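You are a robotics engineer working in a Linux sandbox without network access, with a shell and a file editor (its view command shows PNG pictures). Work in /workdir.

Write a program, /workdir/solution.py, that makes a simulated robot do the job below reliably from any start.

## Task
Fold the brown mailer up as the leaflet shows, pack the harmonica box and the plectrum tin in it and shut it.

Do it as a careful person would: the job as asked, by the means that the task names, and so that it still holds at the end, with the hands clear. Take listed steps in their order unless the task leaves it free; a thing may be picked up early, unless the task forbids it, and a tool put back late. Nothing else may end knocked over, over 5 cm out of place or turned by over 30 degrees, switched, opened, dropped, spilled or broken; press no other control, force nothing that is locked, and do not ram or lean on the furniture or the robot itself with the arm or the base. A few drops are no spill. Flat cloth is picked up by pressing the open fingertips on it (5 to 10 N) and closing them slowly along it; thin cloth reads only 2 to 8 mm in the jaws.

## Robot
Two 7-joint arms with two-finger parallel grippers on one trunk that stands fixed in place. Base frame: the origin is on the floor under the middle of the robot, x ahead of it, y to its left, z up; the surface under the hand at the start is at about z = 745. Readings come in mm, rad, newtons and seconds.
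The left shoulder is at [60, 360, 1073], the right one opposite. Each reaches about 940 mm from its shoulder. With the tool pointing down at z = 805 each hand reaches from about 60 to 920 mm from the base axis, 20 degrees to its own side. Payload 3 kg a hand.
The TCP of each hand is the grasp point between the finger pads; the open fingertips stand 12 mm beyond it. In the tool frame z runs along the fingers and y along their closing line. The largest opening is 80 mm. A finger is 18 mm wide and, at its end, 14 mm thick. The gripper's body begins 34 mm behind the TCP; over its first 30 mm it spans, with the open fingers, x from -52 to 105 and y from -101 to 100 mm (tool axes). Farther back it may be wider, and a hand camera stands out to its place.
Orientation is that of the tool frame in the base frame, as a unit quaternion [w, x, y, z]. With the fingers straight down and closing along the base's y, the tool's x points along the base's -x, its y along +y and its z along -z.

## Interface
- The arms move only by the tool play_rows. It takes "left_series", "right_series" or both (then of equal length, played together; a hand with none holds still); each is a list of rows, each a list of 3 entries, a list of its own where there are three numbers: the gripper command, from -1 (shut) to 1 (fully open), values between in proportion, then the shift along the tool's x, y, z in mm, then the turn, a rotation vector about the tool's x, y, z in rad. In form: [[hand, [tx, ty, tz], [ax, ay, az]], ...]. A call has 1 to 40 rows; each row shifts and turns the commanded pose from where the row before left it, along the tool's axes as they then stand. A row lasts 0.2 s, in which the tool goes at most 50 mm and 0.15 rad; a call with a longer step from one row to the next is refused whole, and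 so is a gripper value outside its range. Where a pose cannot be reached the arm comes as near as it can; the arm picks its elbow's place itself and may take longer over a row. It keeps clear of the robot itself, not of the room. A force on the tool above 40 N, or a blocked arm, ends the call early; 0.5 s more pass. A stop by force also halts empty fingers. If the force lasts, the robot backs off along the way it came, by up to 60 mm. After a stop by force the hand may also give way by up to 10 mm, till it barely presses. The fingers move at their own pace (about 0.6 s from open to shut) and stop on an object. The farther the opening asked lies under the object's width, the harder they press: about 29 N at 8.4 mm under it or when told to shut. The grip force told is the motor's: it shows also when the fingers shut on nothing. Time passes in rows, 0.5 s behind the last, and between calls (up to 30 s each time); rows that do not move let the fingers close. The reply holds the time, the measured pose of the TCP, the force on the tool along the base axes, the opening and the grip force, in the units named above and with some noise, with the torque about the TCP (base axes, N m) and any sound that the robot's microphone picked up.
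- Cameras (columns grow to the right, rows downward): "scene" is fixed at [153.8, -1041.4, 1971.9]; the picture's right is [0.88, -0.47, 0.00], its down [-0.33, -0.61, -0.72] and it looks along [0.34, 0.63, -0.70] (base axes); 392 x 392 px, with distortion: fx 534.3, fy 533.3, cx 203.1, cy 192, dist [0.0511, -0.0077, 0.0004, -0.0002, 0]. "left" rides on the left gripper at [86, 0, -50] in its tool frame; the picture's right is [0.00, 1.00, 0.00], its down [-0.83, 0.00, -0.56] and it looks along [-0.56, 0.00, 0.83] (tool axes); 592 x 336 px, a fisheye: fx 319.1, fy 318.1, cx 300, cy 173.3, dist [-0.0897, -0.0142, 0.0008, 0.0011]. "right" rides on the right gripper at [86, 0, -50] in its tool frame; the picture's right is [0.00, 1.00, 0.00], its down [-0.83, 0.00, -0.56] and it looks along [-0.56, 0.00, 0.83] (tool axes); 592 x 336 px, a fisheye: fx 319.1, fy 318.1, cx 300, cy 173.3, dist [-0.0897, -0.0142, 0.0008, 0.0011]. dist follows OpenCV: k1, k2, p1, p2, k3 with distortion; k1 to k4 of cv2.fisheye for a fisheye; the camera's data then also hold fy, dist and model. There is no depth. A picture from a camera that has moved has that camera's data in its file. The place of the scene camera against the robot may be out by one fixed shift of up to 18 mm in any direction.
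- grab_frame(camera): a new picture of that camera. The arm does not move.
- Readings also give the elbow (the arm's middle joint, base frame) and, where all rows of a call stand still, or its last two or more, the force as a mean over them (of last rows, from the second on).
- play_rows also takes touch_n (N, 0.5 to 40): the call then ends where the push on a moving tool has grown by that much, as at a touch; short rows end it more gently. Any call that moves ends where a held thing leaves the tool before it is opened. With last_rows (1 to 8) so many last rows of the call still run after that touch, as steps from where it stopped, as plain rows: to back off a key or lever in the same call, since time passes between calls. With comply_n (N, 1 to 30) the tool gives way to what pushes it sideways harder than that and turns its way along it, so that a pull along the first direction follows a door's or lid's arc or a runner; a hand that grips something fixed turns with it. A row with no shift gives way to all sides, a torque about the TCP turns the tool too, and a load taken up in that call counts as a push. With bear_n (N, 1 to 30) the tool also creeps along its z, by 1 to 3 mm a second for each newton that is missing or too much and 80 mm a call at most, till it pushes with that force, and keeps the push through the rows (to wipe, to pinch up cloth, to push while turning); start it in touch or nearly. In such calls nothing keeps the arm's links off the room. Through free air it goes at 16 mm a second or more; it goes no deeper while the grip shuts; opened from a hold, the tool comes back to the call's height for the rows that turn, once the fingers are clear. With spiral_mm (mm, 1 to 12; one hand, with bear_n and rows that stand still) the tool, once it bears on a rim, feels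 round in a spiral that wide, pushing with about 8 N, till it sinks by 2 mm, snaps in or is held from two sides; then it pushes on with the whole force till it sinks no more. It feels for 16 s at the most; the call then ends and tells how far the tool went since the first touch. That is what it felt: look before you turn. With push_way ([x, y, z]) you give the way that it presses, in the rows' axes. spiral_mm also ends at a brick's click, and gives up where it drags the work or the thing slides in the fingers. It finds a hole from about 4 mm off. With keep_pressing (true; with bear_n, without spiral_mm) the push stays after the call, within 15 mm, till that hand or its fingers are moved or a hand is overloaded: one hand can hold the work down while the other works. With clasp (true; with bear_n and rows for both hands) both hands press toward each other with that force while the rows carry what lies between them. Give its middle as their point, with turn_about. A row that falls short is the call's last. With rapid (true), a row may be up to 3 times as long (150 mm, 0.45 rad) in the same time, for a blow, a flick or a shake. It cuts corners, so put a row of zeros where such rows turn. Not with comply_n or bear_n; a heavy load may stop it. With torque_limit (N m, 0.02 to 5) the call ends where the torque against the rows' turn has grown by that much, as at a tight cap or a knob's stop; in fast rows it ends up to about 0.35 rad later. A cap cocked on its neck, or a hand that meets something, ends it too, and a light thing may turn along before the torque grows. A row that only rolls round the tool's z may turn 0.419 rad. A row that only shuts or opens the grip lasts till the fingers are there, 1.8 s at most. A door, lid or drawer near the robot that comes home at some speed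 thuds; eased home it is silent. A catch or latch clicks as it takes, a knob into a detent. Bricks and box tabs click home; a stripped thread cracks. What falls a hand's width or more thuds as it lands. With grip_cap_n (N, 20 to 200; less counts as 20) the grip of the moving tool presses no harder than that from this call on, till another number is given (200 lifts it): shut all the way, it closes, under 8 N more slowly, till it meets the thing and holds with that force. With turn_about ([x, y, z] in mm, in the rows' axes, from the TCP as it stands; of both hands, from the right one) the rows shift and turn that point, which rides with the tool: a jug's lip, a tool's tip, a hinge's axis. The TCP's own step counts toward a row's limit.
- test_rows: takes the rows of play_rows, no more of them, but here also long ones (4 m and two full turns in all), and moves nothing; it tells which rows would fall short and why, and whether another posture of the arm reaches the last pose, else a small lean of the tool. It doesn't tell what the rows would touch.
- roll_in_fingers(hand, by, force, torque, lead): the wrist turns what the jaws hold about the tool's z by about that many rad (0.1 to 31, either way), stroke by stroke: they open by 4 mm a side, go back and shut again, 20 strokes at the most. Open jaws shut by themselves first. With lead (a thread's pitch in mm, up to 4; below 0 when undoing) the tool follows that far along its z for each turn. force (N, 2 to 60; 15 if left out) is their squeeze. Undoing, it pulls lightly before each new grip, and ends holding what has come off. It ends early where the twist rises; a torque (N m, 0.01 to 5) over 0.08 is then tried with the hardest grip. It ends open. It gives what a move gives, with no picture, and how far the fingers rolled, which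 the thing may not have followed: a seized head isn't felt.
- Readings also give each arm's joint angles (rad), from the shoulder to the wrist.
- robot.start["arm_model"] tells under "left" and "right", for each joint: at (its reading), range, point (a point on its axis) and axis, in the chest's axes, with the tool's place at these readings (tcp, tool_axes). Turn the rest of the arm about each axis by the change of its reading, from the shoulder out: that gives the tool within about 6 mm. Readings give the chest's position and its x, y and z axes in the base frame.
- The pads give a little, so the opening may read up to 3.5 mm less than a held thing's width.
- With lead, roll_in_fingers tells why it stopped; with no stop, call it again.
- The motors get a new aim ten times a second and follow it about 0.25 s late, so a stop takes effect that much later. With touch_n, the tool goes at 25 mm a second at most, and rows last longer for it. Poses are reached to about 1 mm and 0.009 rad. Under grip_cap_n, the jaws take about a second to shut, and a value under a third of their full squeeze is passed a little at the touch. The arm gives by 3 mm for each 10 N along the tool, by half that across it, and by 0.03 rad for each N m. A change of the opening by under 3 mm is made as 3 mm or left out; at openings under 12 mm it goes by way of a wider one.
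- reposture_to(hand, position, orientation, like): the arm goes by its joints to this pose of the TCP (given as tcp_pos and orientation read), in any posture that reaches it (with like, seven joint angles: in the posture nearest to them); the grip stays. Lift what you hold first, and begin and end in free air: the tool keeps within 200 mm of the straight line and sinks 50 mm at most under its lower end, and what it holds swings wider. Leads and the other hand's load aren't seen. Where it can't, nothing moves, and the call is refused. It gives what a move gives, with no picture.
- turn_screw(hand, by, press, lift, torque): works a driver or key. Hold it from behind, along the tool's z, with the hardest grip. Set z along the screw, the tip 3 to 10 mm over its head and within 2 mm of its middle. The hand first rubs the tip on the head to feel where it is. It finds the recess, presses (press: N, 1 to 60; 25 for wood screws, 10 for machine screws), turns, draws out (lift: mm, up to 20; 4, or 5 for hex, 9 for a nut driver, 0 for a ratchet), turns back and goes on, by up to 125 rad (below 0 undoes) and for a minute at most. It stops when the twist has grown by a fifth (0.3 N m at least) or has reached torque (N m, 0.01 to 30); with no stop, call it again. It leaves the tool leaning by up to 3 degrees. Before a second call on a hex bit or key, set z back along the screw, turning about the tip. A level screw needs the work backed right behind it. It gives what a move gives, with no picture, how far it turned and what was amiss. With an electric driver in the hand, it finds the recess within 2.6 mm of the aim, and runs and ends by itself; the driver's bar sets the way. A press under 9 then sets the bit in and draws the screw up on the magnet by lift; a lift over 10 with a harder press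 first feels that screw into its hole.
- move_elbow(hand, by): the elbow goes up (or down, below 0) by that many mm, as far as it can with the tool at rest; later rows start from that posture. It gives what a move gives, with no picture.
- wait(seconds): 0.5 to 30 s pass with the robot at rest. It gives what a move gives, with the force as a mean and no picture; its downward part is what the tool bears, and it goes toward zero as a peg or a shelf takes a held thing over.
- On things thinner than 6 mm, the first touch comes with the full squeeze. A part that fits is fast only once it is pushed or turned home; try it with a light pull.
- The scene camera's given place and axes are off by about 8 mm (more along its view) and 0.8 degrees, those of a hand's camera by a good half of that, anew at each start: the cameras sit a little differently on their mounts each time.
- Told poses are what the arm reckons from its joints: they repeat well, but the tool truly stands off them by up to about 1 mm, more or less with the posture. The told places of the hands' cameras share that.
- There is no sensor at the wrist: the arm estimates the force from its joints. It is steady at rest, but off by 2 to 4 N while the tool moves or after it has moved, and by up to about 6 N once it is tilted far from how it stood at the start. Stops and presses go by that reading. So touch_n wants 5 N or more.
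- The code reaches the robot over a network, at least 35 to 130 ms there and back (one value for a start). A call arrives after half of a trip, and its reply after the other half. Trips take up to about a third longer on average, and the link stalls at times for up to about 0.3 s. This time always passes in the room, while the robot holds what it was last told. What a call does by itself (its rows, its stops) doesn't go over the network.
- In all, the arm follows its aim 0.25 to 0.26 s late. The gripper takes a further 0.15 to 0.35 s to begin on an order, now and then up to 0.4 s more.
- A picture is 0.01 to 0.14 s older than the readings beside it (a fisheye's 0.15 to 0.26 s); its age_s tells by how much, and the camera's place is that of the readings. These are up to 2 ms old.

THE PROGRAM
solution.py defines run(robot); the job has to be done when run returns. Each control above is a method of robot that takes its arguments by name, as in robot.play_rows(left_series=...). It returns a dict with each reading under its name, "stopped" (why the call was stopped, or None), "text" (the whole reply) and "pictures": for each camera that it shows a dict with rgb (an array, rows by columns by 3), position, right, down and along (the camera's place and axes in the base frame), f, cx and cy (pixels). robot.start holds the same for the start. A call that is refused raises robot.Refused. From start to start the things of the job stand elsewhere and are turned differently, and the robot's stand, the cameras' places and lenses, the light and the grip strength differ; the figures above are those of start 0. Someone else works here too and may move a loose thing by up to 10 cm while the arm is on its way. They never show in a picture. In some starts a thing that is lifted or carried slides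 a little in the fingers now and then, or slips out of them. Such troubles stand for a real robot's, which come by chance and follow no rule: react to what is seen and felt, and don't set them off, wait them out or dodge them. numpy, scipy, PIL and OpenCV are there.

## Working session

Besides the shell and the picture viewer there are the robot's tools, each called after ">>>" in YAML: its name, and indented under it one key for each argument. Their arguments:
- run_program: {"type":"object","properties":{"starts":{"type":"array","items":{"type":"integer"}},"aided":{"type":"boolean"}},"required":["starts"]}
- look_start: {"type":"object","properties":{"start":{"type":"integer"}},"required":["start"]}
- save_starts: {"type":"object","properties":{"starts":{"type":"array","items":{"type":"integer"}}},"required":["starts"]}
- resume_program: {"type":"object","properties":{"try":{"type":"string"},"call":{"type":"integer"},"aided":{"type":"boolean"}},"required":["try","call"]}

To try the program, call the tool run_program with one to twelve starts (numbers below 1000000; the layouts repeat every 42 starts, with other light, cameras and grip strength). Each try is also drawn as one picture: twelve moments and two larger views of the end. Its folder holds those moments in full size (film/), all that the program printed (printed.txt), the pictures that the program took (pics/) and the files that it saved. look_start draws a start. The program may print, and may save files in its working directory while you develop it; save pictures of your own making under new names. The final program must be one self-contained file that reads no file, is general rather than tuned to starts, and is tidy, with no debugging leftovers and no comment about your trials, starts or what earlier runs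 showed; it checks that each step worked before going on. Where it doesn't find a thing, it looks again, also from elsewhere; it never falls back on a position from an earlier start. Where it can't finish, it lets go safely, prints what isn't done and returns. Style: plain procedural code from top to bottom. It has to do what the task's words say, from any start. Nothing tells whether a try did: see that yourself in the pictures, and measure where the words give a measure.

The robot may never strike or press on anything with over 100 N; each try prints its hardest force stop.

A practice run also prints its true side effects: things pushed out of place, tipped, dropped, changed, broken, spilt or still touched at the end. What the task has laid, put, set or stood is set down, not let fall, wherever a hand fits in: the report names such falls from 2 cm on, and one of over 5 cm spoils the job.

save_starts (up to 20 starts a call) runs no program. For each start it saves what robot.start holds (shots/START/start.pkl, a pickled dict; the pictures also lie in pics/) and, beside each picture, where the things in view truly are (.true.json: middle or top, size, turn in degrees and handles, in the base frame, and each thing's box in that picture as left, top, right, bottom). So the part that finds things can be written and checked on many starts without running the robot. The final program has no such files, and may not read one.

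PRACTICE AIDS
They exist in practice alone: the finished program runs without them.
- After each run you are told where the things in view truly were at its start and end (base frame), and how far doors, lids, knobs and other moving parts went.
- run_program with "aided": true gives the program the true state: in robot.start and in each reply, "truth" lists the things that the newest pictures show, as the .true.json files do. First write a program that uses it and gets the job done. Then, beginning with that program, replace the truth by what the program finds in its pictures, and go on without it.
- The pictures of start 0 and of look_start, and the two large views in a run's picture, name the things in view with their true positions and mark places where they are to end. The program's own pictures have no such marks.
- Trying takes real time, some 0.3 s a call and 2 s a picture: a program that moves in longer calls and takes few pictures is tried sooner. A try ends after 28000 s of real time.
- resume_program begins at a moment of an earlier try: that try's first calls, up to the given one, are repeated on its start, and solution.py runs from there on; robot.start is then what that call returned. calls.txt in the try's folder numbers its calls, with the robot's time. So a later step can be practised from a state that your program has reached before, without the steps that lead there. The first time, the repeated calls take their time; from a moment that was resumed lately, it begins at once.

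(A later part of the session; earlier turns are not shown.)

```bash
cd /workdir; wc -l p/*.py; cat p/4_fold.py
```

```text
  272 p/1_base.py
  299 p/2_sight.py
  337 p/3_layout.py
  410 p/4_fold.py
  182 p/5_pack.py
 1500 total
# ---------------------------------------------------------------- watching and holding the mailer

def near(panel):
    """The name of a panel on the worker's side."""
    return worker() + " " + panel


def angle_of(panel):
    return S.mailer.get(panel, 0)


def lid_angle():
    """How far the lid leans forward from upright."""
    return angle_of("back") + angle_of("lid") - 90


def look(changed=None):
    """Look at the mailer with the worker, and with the holder if it is free, and take up its frame."""
    views = []
    for place, azimuth in (((190, -30, 250), -30), ((150, -90, 330), -65), ((230, 60, 320), 0)):
        if S.holding:
            move(at(place, aim(azimuth), jaw=80), rest=2)
            settle(worker())
            views.append(shoot(worker()))
        else:
            views += shoot_both(place, aim(azimuth))
        if track(views, changed or {}):
            set_frame(S.mailer["x"], S.mailer["y"], S.mailer["yaw"])
            return
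    raise RuntimeError("the mailer does not look as it should")


def back_off():
    """After a move was cut short, take the worker, and a holder that has no hold, up and away."""
    for hand, outward in ((worker(), 1), (holder(), -1))[:1 if S.holding else 2]:
        S.aimed[hand] = measured(hand)
        for point in (by(hand, jaw=max(S.jaw[hand], 30)), by(hand, (15 * outward, 0, 40), speed=40),
                      by(hand, (60 * outward, 0, 110), speed=100)):
            move_hand(hand, point, rest=2, may_stop=True)


def fold(step, panel, expected, least, also=()):
    """Do a step until a look shows that it has folded a panel by the least angle."""
    for _ in range(3):
        try:
            step()
        except RuntimeError as trouble:
            print("Trouble with the %s: %s" % (panel, trouble))
            back_off()
        S.mailer[panel] = expected
        look({panel: sorted((0, expected + np.copysign(25, expected))), **dict(also)})
        if abs(angle_of(panel)) >= least:
            return
    raise RuntimeError("the %s does not stay folded" % panel)


def hold_flap():
    """Press the holder's side of the blank on the table."""
    axes = aim(180, 15)
    stand_by(holder())
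    move(hold=[at((-200, 0, 110), axes, jaw=70), at((-195, 0, 40), axes), at((-195, 0, 10), axes, speed=120)], rest=2)
    bear_down(15)
    S.holding = True


def lift_off_flap():
    move([by(worker(), (0, 0, 12), speed=40), by(worker(), (0, 0, 90), speed=120), at((280, 0, 150), DOWN)])


# ---------------------------------------------------------------- front and back wall

def peg(angle, x=54, lift=0, speed=None):
    """Waypoint with a finger under the tuck flap's side, where it holds lid and back wall at an angle."""
    c, s = cos_sin(angle)
    below = np.interp(angle, [15, 90, 120, 170], [9, 10, 10, 2])
    axes = aim(-90, 0, np.interp(angle, [115, 165], [-62, -15]))
    return at((x, 56.5 + 203 * c + below * s, 1.5 + 203 * s - below * c + lift), axes, (0, -40, 12), 80, speed)


def start_back_wall():
    """Tip the blank over the table's edge to get a finger under the lid, and crease the back wall."""
    lay_out()
    x = 30 if S.mailer["y"] > 40 else -30
    move([at((220, 200, 160), DOWN), peg(14, 110, 30), peg(14, 100)],
         [at((x, -100, 70), DOWN, jaw=10), at((x, -108, 8), DOWN), at((x, -108, -9), DOWN, speed=30)], rest=1)
    move(peg(14, speed=60))
    axes = aim(-90, -5)
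    move(hold=[at((x, -108, 8), DOWN, speed=40), at((x, -100, 35), DOWN),
               at((-15, -15, 35), axes, jaw=80), at((-15, -15, 10), axes, speed=120)], rest=2)
    bear_down(15)
    move([peg(angle, speed=120) for angle in (30, 45, 60, 75)]
         + [peg(50), peg(30), peg(18), peg(18, 100), peg(18, 150, 40)])
    way, axes = S.place["x"] - S.mailer["x"], aim(-90, -3)
    move(hold=[by(holder(), (0, 0, 13), speed=50), at((0, 36, 9), axes, speed=120)], rest=1)
    move(hold=at((0, 38, 3.4), axes, speed=15))
    for _ in range(3):
        if move(hold=at((0, 50 + way, 3.4), axes, speed=60), may_stop=True):
            break
    move(hold=[at((0, 46 + way, 3.4), axes, speed=40), at((0, 40 + way, 20), axes, speed=60), at((-60, 10 + way, 110), DOWN)])
    x, y = placed(S.mailer, (0, way))
    S.mailer.update(x=x, y=y)
    set_frame(x, y, S.yaw)


def on_front(angle, x, jaw, reach=50, lift=0, lean=0, facing=None, speed=None):
    """Waypoint with the jaws astride the front wall at an angle, `reach` from its crease."""
    c, s = cos_sin(angle)
    axes = rx(90 - (facing or angle)) @ aim(0 if x > 0 else 180, lean)
    return at((x, -56.5 - reach * c, 1.5 + reach * s + lift), axes, TCP, jaw, speed)


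def fold_front_wall():
    """Rock the blank onto its lid, which lifts the front wall into the jaws, and bend that past upright."""
    if S.holding:
        S.holding = False
        move(hold=[by(holder(), (0, 0, 12), speed=40), by(holder(), (0, 0, 90), speed=120)])
    stand_by(holder())
    stand_by(worker(), ELBOW_IN)
    c, s = cos_sin(angle_of("back"))
    edge, axes = np.array([40, 56.5 - 163 * c, 1.5 + 163 * s]), rx(32) @ aim(0)
    move([at((220, -40, 190), aim(-30)), at((130, -100, 170), aim(0, 0, 20)), at(edge - 70 * axes[:, 2], axes, TCP, 60)],
         [at((-40, 100, 70), DOWN, jaw=80), at((-40, 98, 45 * s / c + 14), DOWN), at((-40, 102, 4.5), DOWN, speed=40)])
    move(at(edge, axes, TCP, speed=80))
    move(by(worker(), jaw=18), rest=3)
    move(hold=[at((-40, 102, 70), DOWN, speed=120), at((-220, 40, 140), DOWN)])
    move(by(worker(), jaw=0), rest=4)
    if not 1.5 < opening(worker()) < 17:
        raise RuntimeError("the front wall is not in the jaws")
    move([on_front(62, 40, 0, lift=6), on_front(75, 40, 0, lift=3), on_front(90, 40, 0, lift=3)], speed=80, rest=1)
    if opening(worker()) > 4.5:                         # the wall lies aslant in the jaws; eased, it lets them shut
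        move([on_front(angle, 40, 0, lift=3) for angle in (75, 60)], speed=100, rest=3)
        move([on_front(angle, 40, 0, lift=3) for angle in (75, 90)], speed=100)
    move([on_front(angle, 40, 0, lift=3) for angle in (105, 115, 125)], speed=100, rest=1)
    move([on_front(angle, 40, 0, lift=2) for angle in (105, 85, 64)], speed=150)
    hold_flap()
    free_card(40)
    move([on_front(64, 40, 40, 110, speed=100), at((200, -60, 170), aim(-30))])


def fold_back_wall():
    """Swing the lid far over, so that the back wall stays nearly upright."""
    start = angle_of("back") - 7
    stand_by(worker())
    move([at((260, 100, 200), DOWN), peg(start, 120, 30), peg(start, 100), peg(start, speed=60)])
    move([peg(angle) for angle in (35, 50, 65, 80, 95, 110, 125, 140) if angle > start], speed=150, rest=2)
    move([peg(angle) for angle in (125, 110, 95, 80, 65, 60)] + [peg(60, 170)])


# ---------------------------------------------------------------- ears

HAND_CORNERS = np.array([(x, side * y, z) for side in (-1, 1) for x, y, z in (
    (9, 53, 12), (-9, 53, 12), (22, 100, -34), (-22, 100, -34), (29, 100, -48), (-29, 100, -48), (105, 22, -40))])

# An ear's angle, how far from its wall's crease the finger meets it, and the hand's azimuth, pitch and roll.
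BACK_EAR_PATH = ((0, 24, 0, 30, -17), (15, 22, -15, 30, -20), (30, 20, -30, 28, -27), (45, 17, -45, 22, -30),
                 (60, 15, -60, 20, -31), (75, 15, -68, 16, -34), (90, 15, -76, 10, -38), (105, 15, -85, 4, -41),
                 (120, 15, -94, 0, -43), (135, 14, -105, 0, -43), (155, 14, -115, 0, -43), (176, 15, -122, 0, -43))
FRONT_EAR_PATH = ((0, 24, -135, 0, -32), (15, 22, -135, -4, -30), (30, 20, -130, -8, -30), (45, 17, -120, -14, -30),
                  (60, 15, -110, -12, -30), (75, 15, -105, -10, -30), (90, 15, -105, -10, -30),
                  (105, 15, -105, -10, -30), (120, 15, -105, -10, -25), (135, 14, -105, -10, -20),
                  (150, 14, -105, -10, -18))


def touching(place, normal, axes, finger, gap):
    """Where the TCP is when the tip of one wide open finger lies against a panel, whose normal points away from it."""
    corners = np.array([(x, finger * y, 12) for x in (-8.8, 8.8) for y in (40, 40 + FINGER)]) @ axes.T
    ahead = corners @ normal
    contact = np.average(corners, 0, np.exp((ahead - ahead.max()) / 2))
    return place - contact + normal * (contact @ normal - ahead.max() - 1.5 - gap)


def on_ear(end, wall, entry, out=38, gap=0, speed=None):
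    """Waypoint with a finger on the outer face of the back (end=1) or front (end=-1) wall's ear."""
    ear, height, *orientation = entry
    c, s = cos_sin(wall + 8 * cos_sin(ear)[0])
    up, inward = np.array([0, end * c, s]), np.array([0, -end * s, c])
    c, s = cos_sin(ear)
    along, normal, axes = [c, 0, 0] + s * inward, c * inward - [s, 0, 0], aim(*orientation)
    tcp = touching([85, end * 56.5, 1.5] + height * up + out * along, normal, axes, -1, gap)
    lowest = (HAND_CORNERS @ axes.T + tcp)[:, 2].min()
    return at(tcp + up * max(0, 10 - lowest) / up[2], axes, TCP, 80, speed)


def sweep_ear(end, wall, path, approach):
    """Push an ear round until it nearly lies on its wall; it springs back to about a right angle."""
    stand_by(worker(), ELBOW_IN)
    move([approach, on_ear(end, wall, path[0], 105, 10), on_ear(end, wall, path[0], 70, 10),
          on_ear(end, wall, path[0], gap=10, speed=80)])
    move([on_ear(end, wall, entry) for entry in path], speed=90, rest=1)
    move([on_ear(end, wall, entry, gap=2) for entry in path[-2:3:-1]]
         + [on_ear(end, wall, path[4], gap=12), at((220, end * 20, 130), aim(-90, 0, -20))], speed=120)


def fold_back_ear():
    sweep_ear(1, 67, BACK_EAR_PATH, at((300, 80, 150), aim(-45, 15)))


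def fold_front_ear():
    sweep_ear(-1, np.clip(angle_of("front"), 50, 68), FRONT_EAR_PATH, at((250, -45, 110), aim(-120, 0, -25)))


# ---------------------------------------------------------------- side walls

def front_hold(angle, jaw=0, reach=30, lift=0.5, x=-66.5, **options):
    return on_front(angle, x, jaw, reach, lift, lean=12, **options)


def close_on_front():
    move(hold=by(holder(), jaw=0), rest=4)
    if not 1.5 < opening(holder()) < 6:
        raise RuntimeError("the front wall is not in the holder's jaws")
    S.holding = True


def hold_leaning_front():
    """Take the front wall so deep that the holder's body also comes down on the ears beside it."""
    stand_by(holder(), ELBOW_OUT)
    move(hold=[at((-160, -30, 170), aim(-135, 10)), front_hold(72, 70, 50, 70, facing=82),
               front_hold(72, 70, 50, -2, facing=82, speed=80), front_hold(82, 24, 50, speed=60),
               front_hold(82, 10, 38, speed=60)], rest=1)
    move(hold=front_hold(82, 10, speed=10), rest=1)
    close_on_front()


def hold_upright_front():
    stand_by(holder(), ELBOW_OUT)
    move(hold=[at((-160, -30, 170), aim(-135, 10)), front_hold(90, 36, 38, 70, x=-63.5),
               front_hold(90, 36, 38, x=-63.5, speed=80)], rest=1)
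    close_on_front()


def let_go_of_front():
    free_card(30)
    move([by(worker(), (8, 0, 70), speed=120), at((160, -30, 170), aim(-45, 10)), at((260, 0, 170), DOWN)])


def straighten_walls():
    """Raise the back wall by the lid and turn the front wall upright; the holder's body then keeps the back ear down."""
    stand_by(worker())
    move([at((260, 100, 200), DOWN), peg(45, 150), peg(45)] + [peg(angle, speed=120) for angle in (60, 80, 92)], rest=1)
    move(hold=[front_hold(92, speed=30), front_hold(92, facing=94.5, speed=15)], rest=1)
    move([peg(80), peg(60), peg(60, 170), at((260, 0, 180), DOWN)])


def under_wall(angle, reach=116, speed=None):
    """Waypoint with the shut fingers under the side wall's flap, which stands at an angle."""
    c, s = cos_sin(angle)
    below = 1.5 + 14 * max(0, cos_sin(60 - angle)[1])
    return at((88 + reach * c + below * s, -4, 1.5 + reach * s - below * c), aim(-90, 9, -30), (0, FINGER, 12), 0, speed)


def raise_side_wall():
    """Tilt the mailer by its front wall to get the worker under the flap, and push that upright."""
    stand_by(worker(), ELBOW_OUT)
    level = by(holder(), speed=40)
    pivot = S.origin + S.axes @ [-88 * S.side, 0, 0]
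    tilt = S.axes @ ry(-15 * S.side) @ S.axes.T
    tilted = dict(level, tcp=pivot + tilt @ (level["tcp"] - pivot), axes=tilt @ level["axes"])
    move([under_wall(25, 190), under_wall(19, 145)], tilted, rest=1)
    move(under_wall(19, speed=60))
    move(hold=level, rest=1)
    move([under_wall(angle) for angle in (30, 45, 60, 75)] + [under_wall(90, 105)], speed=100, rest=1)


def over_wall(angle, reach, lean, jaw=46):
    """Waypoint with the leading finger on the inner wall, which is bent by an angle over the upright outer one."""
    (c, s), (top_c, top_s) = cos_sin(angle), cos_sin(min(0.85 * angle, 90))
    axes, normal = aim(-90, np.interp(angle, [75, 130], [9, 2]), -lean), np.array([c, 0, s])
    edges = np.array([(0, jaw / 2, 12), (0, jaw / 2 + FINGER, 12)])
    clear = edges @ axes.T @ normal
    contact = np.average(edges, 0, np.exp((clear.min() - clear) / 1.5))
    place = [88 - 6.5 * top_s - reach * s, np.interp(angle, [75, 130], [-4, 3]), 65 + 6.5 * top_c + reach * c]
    return at(place + normal * (1.5 + contact @ axes.T @ normal - clear.min()), axes, contact, jaw)


def astride_wall(x, z, jaw, lean=0, speed=None):
    return at((x, 3, z), aim(-90, 1, lean), jaw=jaw, speed=speed)


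def roll_inner_wall():
    """Bend the inner wall over and down into the box, until the jaws have both walls between them.

    Stroked from its root outward, it bends at the outer of the two creases first, which lays the wall's top flat.
    """
    move([over_wall(0, 33, 30, jaw) for jaw in (12, 24, 36, 46)], speed=60)
    move([over_wall(*entry) for entry in ((15, 28, 30), (30, 26, 28), (45, 26, 26), (60, 28, 24), (75, 30, 22),
                                          (90, 33, 20), (105, 37, 16), (120, 41, 10), (135, 46, 4, 42))], speed=60, rest=1)
    for z, jaw in ((30, 34), (28, 26), (27, 18)):
        move(astride_wall(91 - jaw / 2, z, jaw), speed=30, rest=2)
    if opening(worker()) > 25:
        raise RuntimeError("the inner wall is jammed")


def press_wall(*stages):
    """Go through heights and openings astride the side wall. Below 22 mm the palm presses on its top."""
    for z, jaw in stages:
        move(astride_wall(84.8, z, jaw), speed=8 if z < 22 else 40, rest=3, may_stop=True)


def latch_inner_wall():
    """Pinch the walls together and press on their top, until both tabs click into the floor.

    Leaning, the jaws get the tabs past the floor. Pinched and pressed, the tabs find their slots.
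    """
    S.clicks = 0
    for _ in range(3):
        move([astride_wall(84, 27, 28, 8), astride_wall(86, 26, 32, 15)], speed=60, may_stop=True)
        move(astride_wall(90, 25, 0, 15), speed=15, rest=4, may_stop=True)
        if opening(worker()) > 20:
            continue
        press_wall((23, 7), (11, 7), (23, 14.5), (16, 14.5))
        if S.clicks < 2:
            press_wall((16, 0), (11, 0), (23, 14.5))
        press_wall((12, 14.5))
        if S.clicks >= 2:
            break
    press_wall((24, 30))
    move([astride_wall(84.8, 100, 30, speed=100), at((220, 0, 150), DOWN)])
    if S.clicks < 2:
        raise RuntimeError("the tabs of the %s do not click home" % near("inner wall"))


def fold_side_wall():
    raise_side_wall()
    roll_inner_wall()
    if S.side > 0:
        move(hold=front_hold(91, facing=92.4, speed=15), rest=1)    # leaning in, the front wall would be in the way
    latch_inner_wall()
    S.mailer.update({near(panel): 90 for panel in ("outer", "top", "inner", "front ear", "back ear")}, front=90, back=88)
    look()


# ---------------------------------------------------------------- the lid's flaps

WING_AXES = aim(0, 70)


def behind_wing(angle, out, gap=0):
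    """Waypoint with a finger on the outer face of a wing of the upright lid."""
    c, s = cos_sin(angle)
    x, y, _ = touching(np.array([77 + out * c, 55 - out * s, 0]), np.array([-s, -c, 0]), WING_AXES, 1, gap)
    return at((x, y, 106), WING_AXES, TCP, 80)


def astride_lid(y, jaw, x=55, speed=None):
    return at((x, y, 102), WING_AXES, jaw=jaw, speed=speed)


def pinch_wing():
    """Push a wing round and pinch it flat on the lid."""
    reposture(worker(), at((320, -10, 190), DOWN), ELBOW_UP)
    move([at((250, 60, 170), aim(-30, 35)), behind_wing(0, 100, 22), behind_wing(0, 36, 22)])
    move([behind_wing(*entry) for entry in ((0, 36), (20, 38), (40, 40), (60, 40), (80, 40), (100, 40), (115, 38), (130, 33))],
         speed=90, rest=1)
    move([astride_lid(62, 60), astride_lid(57, 40), astride_lid(54, 20)], speed=20, rest=2)
    move(astride_lid(53.5, 0), rest=4)


def leave_wing():
    """Let go of the pinched wing, which springs back to a right angle."""
    move(astride_lid(53.5, 60), rest=3)
    move([astride_lid(60, 80, 110, 80), astride_lid(40, 80, 200)])
    S.mailer[near("wing")] = 92


def fold_wing():
    pinch_wing()
    leave_wing()


def hold_top():
    """Press on the top of the holder's side wall, with the hand lying low beside the box."""
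    axes, edge = aim(0, -70), (-8.8, 0, 12)
    stand_by(holder())
    move(hold=[at((-220, -10, 150), ry(-35) @ aim(-45)), at((-190, -10, 120), axes, edge, 60),
               at((-87, -10, 88), axes, edge), at((-87, -10, 73.5), axes, edge, speed=60)], rest=2)
    bear_down(20)
    S.holding = True


def lift_off_top():
    move([by(worker(), (0, 0, 12), speed=40), by(worker(), (25, 0, 35), speed=80),
          at((220, -10, 150), ry(35) @ aim(-135)), at((260, -10, 170), DOWN)])


def change_sides():
    """Make the holder the worker; the other hand takes over on its own side wall."""
    S.side = -S.side
    hold_top()
    lift_off_top()


def fold_tuck():
    """Pull the lid far back by its tuck flap, held upright, which creases the flap and leaves the box wide open."""
    def holding(lean, jaw=None, lift=0, speed=None):
        c, s = cos_sin(lean)
        return at((0, np.interp(lean, [-3, 30], [57, 61]) + 109.5 * s, 101 + 109.5 * c + lift), aim(0), TCP, jaw, speed)

    start = -3 if abs(lid_angle()) < 12 else -lid_angle()
    move([at((200, 40, 290), aim(0, 20)), holding(start, 60, 60), holding(start, speed=100)], rest=1)
    move(by(worker(), jaw=0), rest=4)
    if not 1.5 < opening(worker()) < 6:
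        raise RuntimeError("the tuck flap is not in the jaws")
    move([holding(lean) for lean in (10, 25, 40, 55, 70, 85, 100, 108) if lean > start], speed=110, rest=1)
    move([holding(lean) for lean in (95, 80, 65, 55)], speed=130, rest=1)
    free_card(40)
    move([holding(55, lift=60), at((170, 60, 250), aim(-15))])
    S.mailer["tuck"] = 54
```

```bash
cd /workdir; cat p/1_base.py; cat mk
```

```text
"""Fold the brown mailer, pack the harmonica box and the plectrum tin in it, and shut it.

Lengths are in mm and angles in degrees. Moves are given in the mailer's frame: the origin lies on
the table under the middle of its floor, X points to its right wall, Y to its lid and Z up. Each
step is written for the right side, where the right hand is the worker and the left the holder;
S.side = -1 mirrors it. A step that fails raises RuntimeError.
"""
import re
from types import SimpleNamespace

import cv2
import numpy as np
from scipy.spatial.transform import Rotation

TABLE = 745.0
HANDS = ("left", "right")
ROW_TIME = 0.2
STIFFNESS = 2.7                                     # N for each mm that a hand is aimed into a thing
GRIP = 22                                           # N; no grip is harder than that
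ELBOW_UP = [0.1, 0.15, 0.1, 2.0, 0.0, 1.0, 0.2]     # the usual posture of an arm
ELBOW_OUT = [-0.8, 0.8, 1.0, 2.3, -0.8, 0.8, 0.7]   # one that keeps the two wrists apart
ELBOW_IN = [-1.4, -0.9, 1.5, 2.4, 1.0, 1.1, -0.5]   # one that lets the hand lean outward near the trunk
FINGERTIPS = (0, 0, 12)                             # points of the tool frame
TCP = (0, 0, 0)
FINGER = 13.2                                       # thickness of a fingertip

S = SimpleNamespace()                               # what is known of the robot and the things


# ---------------------------------------------------------------- geometry

def cos_sin(degrees):
    return np.cos(np.radians(degrees)), np.sin(np.radians(degrees))


def wrap(degrees, period=360):
    return (degrees + period / 2) % period - period / 2


def spin(axis, degrees):
    """Rotation matrix about a unit vector."""
    x, y, z = axis
    cross = np.array([[0, -z, y], [z, 0, -x], [-y, x, 0]], float)
    c, s = cos_sin(degrees)
    return np.eye(3) + s * cross + (1 - c) * cross @ cross


def rx(degrees):
    return spin((1, 0, 0), degrees)


def ry(degrees):
    return spin((0, 1, 0), degrees)


def rz(degrees):
    return spin((0, 0, 1), degrees)


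def aim(azimuth, pitch=0, roll=0):
    """Tool axes with the fingers down and the camera toward the azimuth.

    Pitch leans the hand's body toward the camera, roll along the closing line.
    """
    return rz(azimuth) @ np.diag([1.0, -1, -1]) @ ry(-pitch) @ rx(roll)


DOWN = aim(-90)             # fingers down, closing along X, camera toward the robot


def set_frame(x, y, yaw):
    S.origin, S.yaw, S.axes = np.array([x, y, TABLE]), yaw, rz(yaw)


def local(x, y):
    """A place on the table in the frame of the present step."""
    return (S.axes.T @ (np.array([x, y, TABLE]) - S.origin))[:2] * [S.side, 1]


# ---------------------------------------------------------------- moving the hands

def worker():
    return "right" if S.side > 0 else "left"


def holder():
    return "left" if S.side > 0 else "right"


def at(place, axes, point=FINGERTIPS, jaw=None, speed=None):
    """Waypoint that brings a point of the tool to a place; the jaws open to `jaw` on the way."""
    mirror = np.diag([S.side, 1, 1])
    tcp = S.origin + S.axes @ mirror @ (np.array(place, float) - axes @ point)
    return dict(tcp=tcp, axes=S.axes @ mirror @ axes @ np.diag([1, S.side, 1]), jaw=jaw, speed=speed)


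def by(hand, shift=(0, 0, 0), jaw=None, speed=None):
    """Waypoint at a shift from where the hand is aimed now."""
    now = S.aimed[hand]
    tcp = now["tcp"] + S.axes @ (np.array(shift, float) * [S.side, 1, 1])
    return dict(tcp=tcp, axes=now["axes"], jaw=jaw, speed=speed)


def mirrored(point):
    """The same waypoint for the other hand, on the mailer's other side."""
    mirror = S.axes @ np.diag([-1, 1, 1]) @ S.axes.T
    return dict(point, tcp=S.origin + mirror @ (point["tcp"] - S.origin),
                axes=mirror @ point["axes"] @ np.diag([1, -1, 1]))


def measured(hand):
    axes = Rotation.from_quat(np.roll(S.reading[hand + "_orientation"], -1)).as_matrix()
    return dict(tcp=np.array(S.reading[hand + "_tcp_pos"], float), axes=axes)


def opening(hand):
    return S.reading[hand + "_grip_width"]


def load(hand):
    """How hard the hand presses down."""
    return S.reading[hand + "_wrist_force"][2]


def note(reply):
    S.reading = reply
    S.clicks += str(reply.get("heard")).count("click")


def count_rows(hand, path, speed):
    """How many rows each leg of a path takes."""
    counts, last = [], S.aimed[hand]
    for point in path:
        stride = (point["speed"] or speed) * ROW_TIME
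        shift = np.linalg.norm(point["tcp"] - last["tcp"])
        turn = Rotation.from_matrix(last["axes"].T @ point["axes"]).magnitude()
        counts.append(max(1, int(np.ceil(max(shift / stride, turn / min(0.14, stride / 150)) - 1e-6))))
        last = point
    return counts


def poses_along(hand, path, counts):
    """The pose and the opening at the end of each row."""
    poses, last, jaw = [], S.aimed[hand], S.jaw[hand]
    for point, count in zip(path, counts):
        jaw = jaw if point["jaw"] is None else float(point["jaw"])
        turn = Rotation.from_matrix(last["axes"].T @ point["axes"]).as_rotvec()
        for part in np.arange(1, count + 1) / count:
            poses.append(dict(tcp=last["tcp"] + part * (point["tcp"] - last["tcp"]), jaw=jaw, speed=None,
                              axes=last["axes"] @ Rotation.from_rotvec(turn * part).as_matrix()))
        last = point
    return poses


def plan(paths, speed, rest):
    """Equally many poses for each hand. Paths with equally many waypoints keep in step."""
    counts = {hand: count_rows(hand, path, speed) for hand, path in paths.items()}
    if len(counts) == 2 and len(counts["left"]) == len(counts["right"]):
        counts = dict.fromkeys(HANDS, np.maximum(counts["left"], counts["right"]))
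    poses = {hand: poses_along(hand, path, counts[hand]) for hand, path in paths.items()}
    total = max(map(len, poses.values()), default=0) + rest
    return {hand: row + row[-1:] * (total - len(row)) for hand, row in poses.items()}


def rows_through(hand, poses):
    return [[pose["jaw"] / 40 - 1, (last["axes"].T @ (pose["tcp"] - last["tcp"])).tolist(),
             Rotation.from_matrix(last["axes"].T @ pose["axes"]).as_rotvec().tolist()]
            for last, pose in zip([S.aimed[hand], *poses], poses)]


def play(poses, **options):
    """Play the poses of one or both hands and strike off those reached. Returns why they were cut short, or None."""
    while any(poses.values()):
        series = {hand + "_series": rows_through(hand, poses[hand][:40]) for hand in poses}
        note(S.robot.play_rows(**series, grip_cap_n=GRIP, **options))
        stop = S.reading["stopped"]
        short = [text for key, text in S.reading.items() if "out of reach" in key]
        rows = re.findall(r"\d+", stop or " ".join(short))
        for hand in poses:
            done = min(int(rows[0]) if rows else 40, 40, len(poses[hand]))
            S.aimed[hand] = poses[hand][done - 1]
            S.jaw[hand] = S.aimed[hand]["jaw"]
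            del poses[hand][:done - bool(stop)]
        if stop:
            S.aimed = {hand: measured(hand) for hand in HANDS}
            return stop
        # A call ends with the first row that falls short; one that nearly gets there is good enough.
        if short and any(np.linalg.norm(measured(hand)["tcp"] - S.aimed[hand]["tcp"]) > 15 for hand in poses):
            return "a place is out of reach"
    return None


def move(work=None, hold=None, speed=200, rest=0, may_stop=False, **options):
    """Take the worker and the holder along their waypoints, then stand still for `rest` rows.

    After a jolt that stops them they go on gently, unless a stop is allowed for.
    Returns whether the end was reached.
    """
    poses = plan({hand: [path] if isinstance(path, dict) else path
                  for hand, path in ((worker(), work), (holder(), hold)) if path}, speed, rest)
    held = {holder(): [dict(S.aimed[holder()], jaw=None, speed=8)]} if S.holding and not hold else {}
    for tries_left in (2, 1, 0):
        trouble = play(poses, **options)
        if not trouble:
            return True
        play(plan(held, 8, 1))                          # a stop also lets the holder's press off
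        if may_stop:
            return False
        if not tries_left or play(plan({hand: poses[hand][:1] for hand in poses}, 12, 1)):
            break
    raise RuntimeError("a move was cut short: %s" % trouble)


def move_hand(hand, path, **options):
    return move(**{"work" if hand == worker() else "hold": path}, **options)


def settle(hand):
    """With the hand at rest in free air, drop any offset between its aim and its place."""
    now, aimed = measured(hand), S.aimed[hand]
    if np.linalg.norm(now["tcp"] - aimed["tcp"]) > 1.5:
        aimed["tcp"] = now["tcp"]
    if Rotation.from_matrix(now["axes"].T @ aimed["axes"]).magnitude() > 0.02:
        aimed["axes"] = now["axes"]


def reposture(hand, point, posture):
    """Go to a waypoint in free air and arrive in about that posture."""
    orientation = np.roll(Rotation.from_matrix(point["axes"]).as_quat(), 1)
    try:
        note(S.robot.reposture_to(hand=hand, position=point["tcp"].tolist(),
                                  orientation=orientation.tolist(), like=posture))
        S.aimed[hand] = dict(tcp=point["tcp"], axes=point["axes"])
    except S.robot.Refused:
        move_hand(hand, point, rest=2)
    settle(hand)


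def stand_by(hand, posture=ELBOW_UP):
    """Bring a free hand beside the mailer, in the posture that the next step needs."""
    reposture(hand, at((270 if hand == worker() else -270, 0, 180), DOWN), posture)


def free_card(jaw):
    """Let go of a panel. Thin card can cling to a finger; it comes off when the jaws shut and open again."""
    for width in (14, 0, jaw):
        move(by(worker(), jaw=width), rest=4, may_stop=True)


def bear_down(force):
    """Lower the holder from 7 mm above the card until it presses on it with the force, and stay."""
    hand = holder()
    free = load(hand)
    move(hold=by(hand, (0, 0, -7 - 0.6 * force / STIFFNESS)), speed=10, rest=2)
    for _ in range(3):
        missing = force - (load(hand) - free)
        if abs(missing) < 2.5:
            return
        move(hold=by(hand, (0, 0, -np.clip(missing / STIFFNESS, -3, 3))), speed=8, rest=2)
    if abs(force - (load(hand) - free)) > 6:
        raise RuntimeError("the holding hand does not bear on the mailer")


def begin(robot):
    S.robot, S.reading, S.clicks, S.side = robot, robot.start, 0, 1
    S.aimed = {hand: measured(hand) for hand in HANDS}
    S.jaw = dict.fromkeys(HANDS, 80.0)
    S.green, S.mount = {}, dict.fromkeys(HANDS, np.zeros(6))
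    S.items, S.carried, S.holding = {}, None, False
    set_frame(500, 0, -90)


#!/usr/bin/env python3
"""mk [final] [truth] [last=N] [resume=RUN:STEP] [verbose=f,g] [extra=file]: build solution.py"""
import sys,glob,pickle,base64,zlib,ast
o=dict((a.split('=')+[1])[:2] for a in sys.argv[1:])
src=''.join(open(f).read() for f in sorted(glob.glob('/workdir/p/[0-9]_*.py')))
if 'final' not in o:
    res=None
    if 'resume' in o:
        r,s=o['resume'].split(':'); d=glob.glob('/workdir/runs/*%s*'%r)[-1]; st=pickle.load(open(d+'/states.pkl','rb'))[int(s)]
        print('resume',d.split('/')[-1],'call',st['calls']); res=base64.b64encode(zlib.compress(pickle.dumps(st)))
    src+='\nUSE_TRUTH=%r; LAST=%d; VERBOSE=%r; RESUME=%r\n'%('truth' in o,int(o.get('last',99)),str(o.get('verbose','')).split(',') if 'verbose' in o else [],res)
    if 'extra' in o: src+=open(o['extra']).read()
    src+=open('/workdir/x/shim.py').read()
ast.parse(src); open('/workdir/solution.py','w').write(src)
```

```bash
cd /workdir; cat p/5_pack.py; cat x/shim.py
```

```text
# ---------------------------------------------------------------- packing and shutting

def look_inside(name):
    """Where an item lies in the box, as X, Y and its turn against the X axis, or None."""
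    for place, axes in (((45, 0, 200), aim(0, -12)), ((-20, -30, 210), aim(-35, -15)), ((110, 10, 180), aim(10))):
        move(at(place, axes, jaw=80), rest=2)
        state = find_item(name, [shoot(worker())], 3)
        if state:
            S.items[name] = state
            x, y = local(state["x"], state["y"])
            return (x, y, wrap((state["yaw"] - S.yaw) * S.side, 180)) if abs(x) < 80 and abs(y) < 55 else None
    return None


def put_in(name, grip_height, way_down):
    """Fetch an item and let it go low in the box, until a look shows it there."""
    for _ in range(4):
        if local(S.items[name]["x"], S.items[name]["y"])[0] < 0:
            change_sides()
        spot = parking_spot(name, zones(S.mailer), S.side) if cramped(name) else None
        move(at((200, 60, 230), aim(-40)))
        if spot:
            park(name, spot)
        pick(name, grip_height)
        azimuth = wrap((S.items[name]["yaw"] - S.yaw) * S.side + 80, 180) - 80
        if carry([by(worker(), (0, 0, 40)), at((210, 20, 60), aim(azimuth / 2)), at((190, 0, 95), aim(0)),
                  at((0, 0, 95), aim(0))]) and carry(way_down(), 40):
            release(5)
            move([at((0, 0, 75), aim(0), speed=80), at((0, 0, 120), aim(0))])
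        else:
            move(by(worker(), (0, 0, 60)))
        place = look_inside(name)
        if place:
            return place
    raise RuntimeError("the %s does not get into the box" % name)


def pack_tin():
    """Set the tin in the middle, the only place where the hand fits, and push it to the back wall."""
    place = put_in(TIN, 8, lambda: [at((0, 1, 60), aim(0), speed=100), at((0, 1, 22), aim(0))])
    axes, finger = aim(0, 0, -7), (0, -40 - FINGER, 12)
    for _ in range(3):
        x, y, turn = place
        if y > 23 and abs(turn) < 12:
            return
        x = np.clip(x, -30, 30)
        move([at((x, -35, 75), axes, finger, 80), at((x, -35, 30), axes, finger, speed=100),
              at((x, -35, 17), axes, finger, speed=40)], rest=1)
        move(at((x, 3, 15), axes, finger), speed=40, rest=1)
        move([at((x, -8, 18), axes, finger, speed=60), at((x, -8, 100), axes, finger)])
        place = look_inside(TIN) or place
    raise RuntimeError("the tin leaves no room for the harmonica box")


def pack_harmonica():
    axes = aim(0, 0, -8)
    put_in(HARMONICA, 13, lambda: [at((0, -12, 60), axes, speed=100), at((0, -14, 42), axes), at((0, -16.5, 31.5), axes)])


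def on_lid(lid, tuck, lean, gap=0, speed=None):
    """Waypoint with the front finger on the tuck flap and, once the lid tips forward, the other on the lid."""
    c, s = cos_sin(lid)
    crease, top = np.array([0, 56.5 - 109.5 * s, 65 + 109.5 * c]), np.array([0, c, s])
    c, s = cos_sin(lid + tuck)
    along, outward, axes = np.array([0, -s, c]), np.array([0, c, s]), aim(0, 0, -lean)
    tilt = abs(axes[:, 1] @ outward) * FINGER / 2
    place = crease + 42 * along - axes[:, 1] * FINGER / 2 + outward * (1.5 + gap + tilt)
    jaw = np.interp(lid, [-25, 5], [20, 80]) if lid < 25 else min(80, (2.5 - top @ (place - crease)) / cos_sin(lid + lean)[0])
    return at(place, axes, (0, jaw / 2, 12), jaw, speed)


def shut_lid():
    """Swing the lid over with the tuck flap bent in, so that it slips behind the front wall, and press it home."""
    start = min(lid_angle(), 30) - 4
    stand_by(worker())
    behind = on_lid(start, 52, -5, 14)
    above = dict(behind, tcp=behind["tcp"] + [0, 0, 50])
    move([at((150, 80, 240), aim(-20)), above, behind])
    move([on_lid(*entry) for entry in ((-55, 52, -5), (-40, 58, 3), (-25, 62, 10), (-10, 66, 15), (5, 70, 18),
                                       (18, 76, 15), (30, 84, 10), (40, 94, 0), (48, 105, -8), (54, 112, -12),
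                                       (60, 113, -15), (66, 111, -15)) if entry[0] > start], speed=80, rest=1)
    jaw = S.jaw[worker()]
    reach = (120.5 - jaw * cos_sin(15)[0]) / cos_sin(70)[1]

    def pressing(lid, further=0, speed=25):
        c, s = cos_sin(lid)
        place = (0, 56.5 - (reach + further) * s + 1.5 * c, 65 + (reach + further) * c + 1.5 * s)
        return at(place, aim(0, 0, 15), (0, -jaw / 2, 12), speed=speed)

    move([pressing(68, 3, 30), pressing(75, speed=40), pressing(83), pressing(90), pressing(92)], rest=2)
    move([pressing(88, speed=10), pressing(80, speed=20), by(worker(), (0, -5, 70)), at((200, -10, 200), aim(-30))])
    S.mailer["tuck"] = 88


# ---------------------------------------------------------------- the job

def fold_end_walls():
    lay_out()
    fold(start_back_wall, "back", 22, 10, {"tip": (0, 30)})
    S.mailer["tip"] = 0
    fold(fold_front_wall, "front", 61, 45, {"tip": (0, 30)})
    if not S.holding:
        hold_flap()
    S.mailer["tip"] = 0
    fold(fold_back_wall, "back", 72, 55)


def fold_ears():
    for side in (1, -1):
        if side != S.side:
            S.side = side
            hold_flap()
            lift_off_flap()
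        fold(fold_back_ear, near("back ear"), 85, 35, {"back": (45, 90)})
        fold(fold_front_ear, near("front ear"), 85, 30, {"front": (35, 80)})


def fold_side_walls():
    S.side = 1
    hold_leaning_front()
    lift_off_flap()
    straighten_walls()
    S.mailer.update(front=91, back=84)
    look({"back": (55, 95)})
    fold_side_wall()
    S.side = -1
    hold_upright_front()
    let_go_of_front()
    fold_side_wall()


def fold_lid_flaps():
    """While one hand folds a wing, the other holds the box by its front wall or by the pinched lid."""
    pinch_wing()
    S.side = 1
    let_go_of_front()
    pinch_wing()
    S.side = -1
    leave_wing()
    S.side = 1
    hold_top()
    leave_wing()
    look({hand + " wing": (0, 115) for hand in HANDS})
    for hand in HANDS:
        if angle_of(hand + " wing") < 70:
            if hand != worker():
                change_sides()
            fold(fold_wing, near("wing"), 92, 70)
    fold(fold_tuck, "lid", -54, 35)


def shut():
    look({"lid": (-80, 0)})
    fold(shut_lid, "lid", 90, 84, {"lid": (-75, 95), "tuck": (50, 90)})
    S.side = -S.side
    lift_off_top()
    S.holding = False


def let_go():
    """Set down what is carried and take both hands up and clear."""
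    put_down()
    S.holding = False
    back_off()


STEPS = ((survey, "finding the things"), (fold_end_walls, "folding the front and back walls up"),
         (fold_ears, "folding the ears in"), (fold_side_walls, "folding the side walls"),
         (fold_lid_flaps, "folding the lid's flaps"), (pack_tin, "packing the plectrum tin"),
         (pack_harmonica, "packing the harmonica box"), (shut, "shutting the mailer"))


def run(robot):
    begin(robot)
    for done, (step, _) in enumerate(STEPS):
        try:
            step()
        except (RuntimeError, robot.Refused) as trouble:
            print("Stopped: %s. Not done: %s." % (trouble, "; ".join(what for _, what in STEPS[done:])))
            let_go()
            return
    print("The mailer is folded, packed and shut.")


# ================================================================ DEV SHIM
import pickle, re, base64, zlib, traceback, time
np.set_printoptions(suppress=True, precision=1, linewidth=200)
D = SimpleNamespace(T={}, calls=0, views=[], old={}, states={}, rec=[], depth=0, fresh=set())
def print(*a):
    with open('log.txt', 'a') as f: f.write(' '.join(str(x) for x in a) + '\n')
LONG = {'front': 'front wall', 'back': 'back wall', 'lid': 'lid', 'tuck': 'tuck flap'}
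SHORT = {'front': 'F', 'back': 'B', 'lid': 'L', 'tuck': 'T'}
for _s in HANDS:
    for _a, _b, _c in (('front ear', 'front ear', 'fe'), ('back ear', 'back ear', 'be'), ('wing', 'lid wing', 'w'), ('outer', 'outer wall', 'o'), ('top', 'wall top', 't'), ('inner', 'inner wall', 'i')):
        LONG[_s + ' ' + _a] = _s + ' ' + _b; SHORT[_s + ' ' + _a] = _s[0] + _c
def d_truth(r):
    for t in r.get('truth') or []: D.T[t['name'].replace('brown mailer ', '')] = t
    D.fresh = {t['name'].replace('brown mailer ', '') for t in r.get('truth') or []} or D.fresh
def d_state(name='brown mailer'):
    if name not in D.T: return None
    t = D.T[name]; s = dict(x=t['centre'][0], y=t['centre'][1], yaw=t['yaw'])
    if name == 'brown mailer':
        s.update({k: D.T[v]['now'] for k, v in LONG.items() if v in D.T}, tip=t['tilt'] if t['tilt'] > 8 else 0)
        if s['tip']: s['x'], s['y'] = placed(s, (0, -56.5 * (1 - cos_sin(s['tip'])[0])))
    return s
def d_diff(s, t, per=360):
    if s is None or t is None: return 'None'
    e = rz(t['yaw'])[:2, :2].T @ [s['x'] - t['x'], s['y'] - t['y']]
    return '%.1f,%.1f,%.1f' % (*e, wrap(s['yaw'] - t['yaw'], per))
def d_status(tag):
    s = '%d %.0fs %s%s' % (D.calls, S.reading['time_s'], '  ' * D.depth, tag)
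    for h in HANDS:
        F = S.axes.T @ S.reading[h + '_wrist_force']; e = S.axes.T @ (measured(h)['tcp'] - S.aimed[h]['tcp']); w = opening(h); bits = ''
        if np.linalg.norm(F) > 6: bits += ' F%d,%d,%d' % tuple(np.round(F))
        if np.linalg.norm(e) > 3: bits += ' e%d,%d,%d' % tuple(np.round(e))
        if abs(w - S.jaw[h]) > 1.5: bits += ' w%.1f' % w
        if bits: s += ' |' + h[0] + bits
    t = d_state()
    if t:
        ch = ['%s=%.0f' % (SHORT[k], t[k]) for k in SHORT if k in t and abs(t[k] - D.old.get(k, 0)) > 2.5]
        for k in SHORT:
            if k in t and abs(t[k] - D.old.get(k, 0)) > 2.5: D.old[k] = t[k]
        if ch: s += ' > ' + ' '.join(ch)
        m = D.T['brown mailer']; c = S.axes.T @ (np.array(m['centre']) - S.origin) - [0, 0, 1]; dy = wrap(m['yaw'] - S.yaw)
        if hasattr(S, 'place') and (np.abs(c).max() > 2.5 or abs(dy) > 1.5 or m['tilt'] > 2): s += ' M%d,%d,%d y%d t%d' % (*np.round(c), dy, m['tilt'])
    return s
class DRobot:
    def __init__(s, robot): s.r = robot; s.start = robot.start; s.Refused = robot.Refused; d_truth(robot.start)
    def __getattr__(s, name):
        def call(**k):
            D.calls += 1; r = getattr(s.r, name)(**k); d_truth(r)
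            if name != 'grab_frame':
                extra = [re.sub(r'out of reach, approached as far as the arm can|the arm would|\(1 is at the shoulder.*?\)|\(the readings are.*', '', l)[:110] for l in r['text'].split('\n') if l and not l.startswith(('left_', 'right_', 'chest', 'time_s', 'left joints', 'right joints', 'stops so far'))]
                if extra: print('   !! call', D.calls, extra)
            return r
        return call
def d_wrap(name, after=None, quiet=False):
    f = globals()[name]
    def g(*a, **k):
        D.depth += not quiet
        try: out = f(*a, **k)
        finally: D.depth -= not quiet
        if after: out = after(out, *a, **k)
        if not quiet: print(d_status(name + ('-' if S.side < 0 else '') + (' ' + a[0][:4] if a and isinstance(a[0], str) else '')))
        return out
    globals()[name] = g
def d_shot(view, hand):
    D.views.append(dict(call=D.calls, hand=hand, pic={k: v for k, v in view.items() if k not in ('chroma', 'masks')}, truth=dict(D.T), fresh=set(D.fresh), belief=dict(getattr(S, 'mailer', {})), items=dict(S.items), mount=dict(S.mount), green=dict(S.green), side=S.side))
    return view
def d_track(ok, views, changed):
    t = d_state(); D.views[-1]['changed'] = changed; D.views[-1]['n'] = len(views)
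    if t:
        off = ['%s %.0f/%.0f' % (SHORT.get(k, k), S.mailer.get(k, 0), t[k]) for k in list(SHORT) + ['tip'] if k in t and (k in changed or abs(S.mailer.get(k, 0) - t[k]) > 7) and (k == 'tip' or LONG[k] in D.fresh)]
        print('      seen', 'ok' if ok else 'LOST', '%.2f' % D.missed, d_diff(S.mailer, t), '; '.join(off))
        if USE_TRUTH:
            if not ok or max(abs(float(v)) for v in d_diff(S.mailer, t).split(',')) > 3.5: S.mailer.update(x=t['x'], y=t['y'], yaw=t['yaw'])
            S.mailer.update({k: v for k, v in t.items() if k in LONG and LONG[k] in D.fresh and abs(S.mailer.get(k, 0) - v) > 7}); return True
    else: print('      seen', ok, '%.2f' % D.missed, {SHORT.get(k, k): round(v) for k, v in S.mailer.items() if k in changed or k in ('x', 'y', 'yaw')})
    return ok
def d_item(s, name, views, z=0):
    if len(views) == 1 or s is None: print('      item', name[:4], d_diff(s, d_state(name), 180), 'true', D.T.get(name, {}).get('centre'), D.T.get(name, {}).get('tilt'))
    return s
def d_blank(s, views):
    print('      blank', s and np.round(list(s.values())), d_diff(s, d_state())); return s
def d_move(ok, *a, **k):
    if VERBOSE and any(f.name in VERBOSE for f in traceback.extract_stack()[-5:]): print(d_status('.'))
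    D.rec.append(dict(call=D.calls, T=dict(D.T), r={k: v for k, v in S.reading.items() if k.startswith(('left', 'right', 'time'))}))
    return ok
def d_tab(tag):
    h = worker(); m = D.T['brown mailer']; Q = rz(m['yaw']); p = measured(h); tip = Q.T @ (p['tcp'] + 12 * p['axes'][:, 2] - [*m['centre'][:2], 745])
    o, t, i = [D.T[h + ' ' + k]['now'] for k in ('outer wall', 'wall top', 'inner wall')]
    A = np.radians([o, o + t, o + t + i]); L = np.array([63.5, 6.5, 64.2])
    print('   %d %-12s' % (D.calls, tag), 'z %.1f Fz %.0f' % (tip[2], S.reading[h + '_wrist_force'][2]), 'w', opening(h), 'gf %.0f' % S.reading[h + '_gripper_force'], 'o %.0f t %.0f i %.0f tab %.1f,%.1f' % (o, t, i, 88 + L @ np.cos(A), 1.5 + L @ np.sin(A)), 'B %.0f' % D.T['back wall']['now'])
_press_wall = press_wall
def press_wall(*stages):
    for st in stages:
        _press_wall(st)
        if D.T and st[0] < 22: d_tab(str(st))
def d_survey(out):
    print('      edge %.0f place' % S.edge, [int(v) for v in S.place.values()], d_diff(S.mailer, d_state())); return out
def d_push(out, start, end, corners):
    print('      push to', np.round(list(end.values())), corners); return out
def d_fit(out, *a):
    D.missed = out[1]; return out
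d_wrap('fit', d_fit, True); d_wrap('shoot', d_shot, True); d_wrap('track', d_track, True); d_wrap('find_item', d_item, True); d_wrap('find_blank', d_blank, True); d_wrap('move', d_move, True)
_move = move
def move(work=None, hold=None, speed=200, rest=0, **k):
    if isinstance(work, list) and not hold and traceback.extract_stack()[-2].name in VERBOSE and len(work) > 5:
        return all([_move(work[i:i + 2], None, speed, 0, **k) for i in range(0, len(work), 2)])
    return _move(work, hold, speed, rest, **k)
d_wrap('survey', d_survey); d_wrap('push_blank', d_push, True)
for _n in ('pick park carry start_back_wall fold_front_wall fold_back_wall fold_back_ear fold_front_ear hold_flap hold_leaning_front hold_upright_front straighten_walls '
           'raise_side_wall roll_inner_wall latch_inner_wall pinch_wing leave_wing let_go_of_front hold_top fold_tuck shut_lid back_off seek free_card').split(): d_wrap(_n)
def run(robot):
    begin(DRobot(robot)); first = 0
    if RESUME:
        st = pickle.loads(zlib.decompress(base64.b64decode(RESUME))); first = st.pop('step'); D.calls = st.pop('calls'); D.T = {**st.pop('T'), **D.T}; vars(S).update(st)
    try:
        for i, (step, what) in enumerate(STEPS):
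            if i < first: continue
            D.states[i] = dict({k: v for k, v in vars(S).items() if k not in ('robot', 'reading')}, step=i, calls=D.calls, T=dict(D.T)); D.states[i] = pickle.loads(pickle.dumps(D.states[i]))
            if i >= LAST: break
            print('#### step', i, step.__name__, 'from call', D.calls); globals()[step.__name__]()
        else:
            print('DONE')
            if D.T: S.robot.grab_frame(camera='scene'); D.old = {}; print(d_status('end'), [np.round(S.axes.T @ (np.array(D.T[k]['centre']) - S.origin)) for k in SIZES if k in D.T])
    except (RuntimeError, robot.Refused) as trouble:
        print(d_status('FAILED %s' % trouble)); print(' < '.join('%s:%d' % (f.name, f.lineno) for f in traceback.extract_tb(trouble.__traceback__)[::-1] if f.name != 'g'))
    except Exception:
        print('CRASH', traceback.format_exc())
    finally:
        pickle.dump(D.views, open('views.pkl', 'wb')); pickle.dump(D.states, open('states.pkl', 'wb')); pickle.dump(D.rec, open('rec.pkl', 'wb'))
def d_adopt(call, frame=None, jaw=None):
    D.calls = call; S.aimed = {h: measured(h) for h in HANDS}; S.jaw = {h: opening(h) for h in HANDS}; S.jaw.update(jaw or {})
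    S.robot.grab_frame(camera='scene'); S.mailer = d_state(); set_frame(*(frame or (S.mailer['x'], S.mailer['y'], S.mailer['yaw'])))
    for k in SIZES: S.items[k] = d_state(k) or S.items[k]
def d_rel(tag, panel='front wall', h='right'):
    S.robot.grab_frame(camera=h); m = measured(h); t = D.T[panel]
    print(d_status(tag), 'w%.1f' % opening(h), m['axes'].T @ (np.array(t['centre']) - m['tcp']), t['now'])
```

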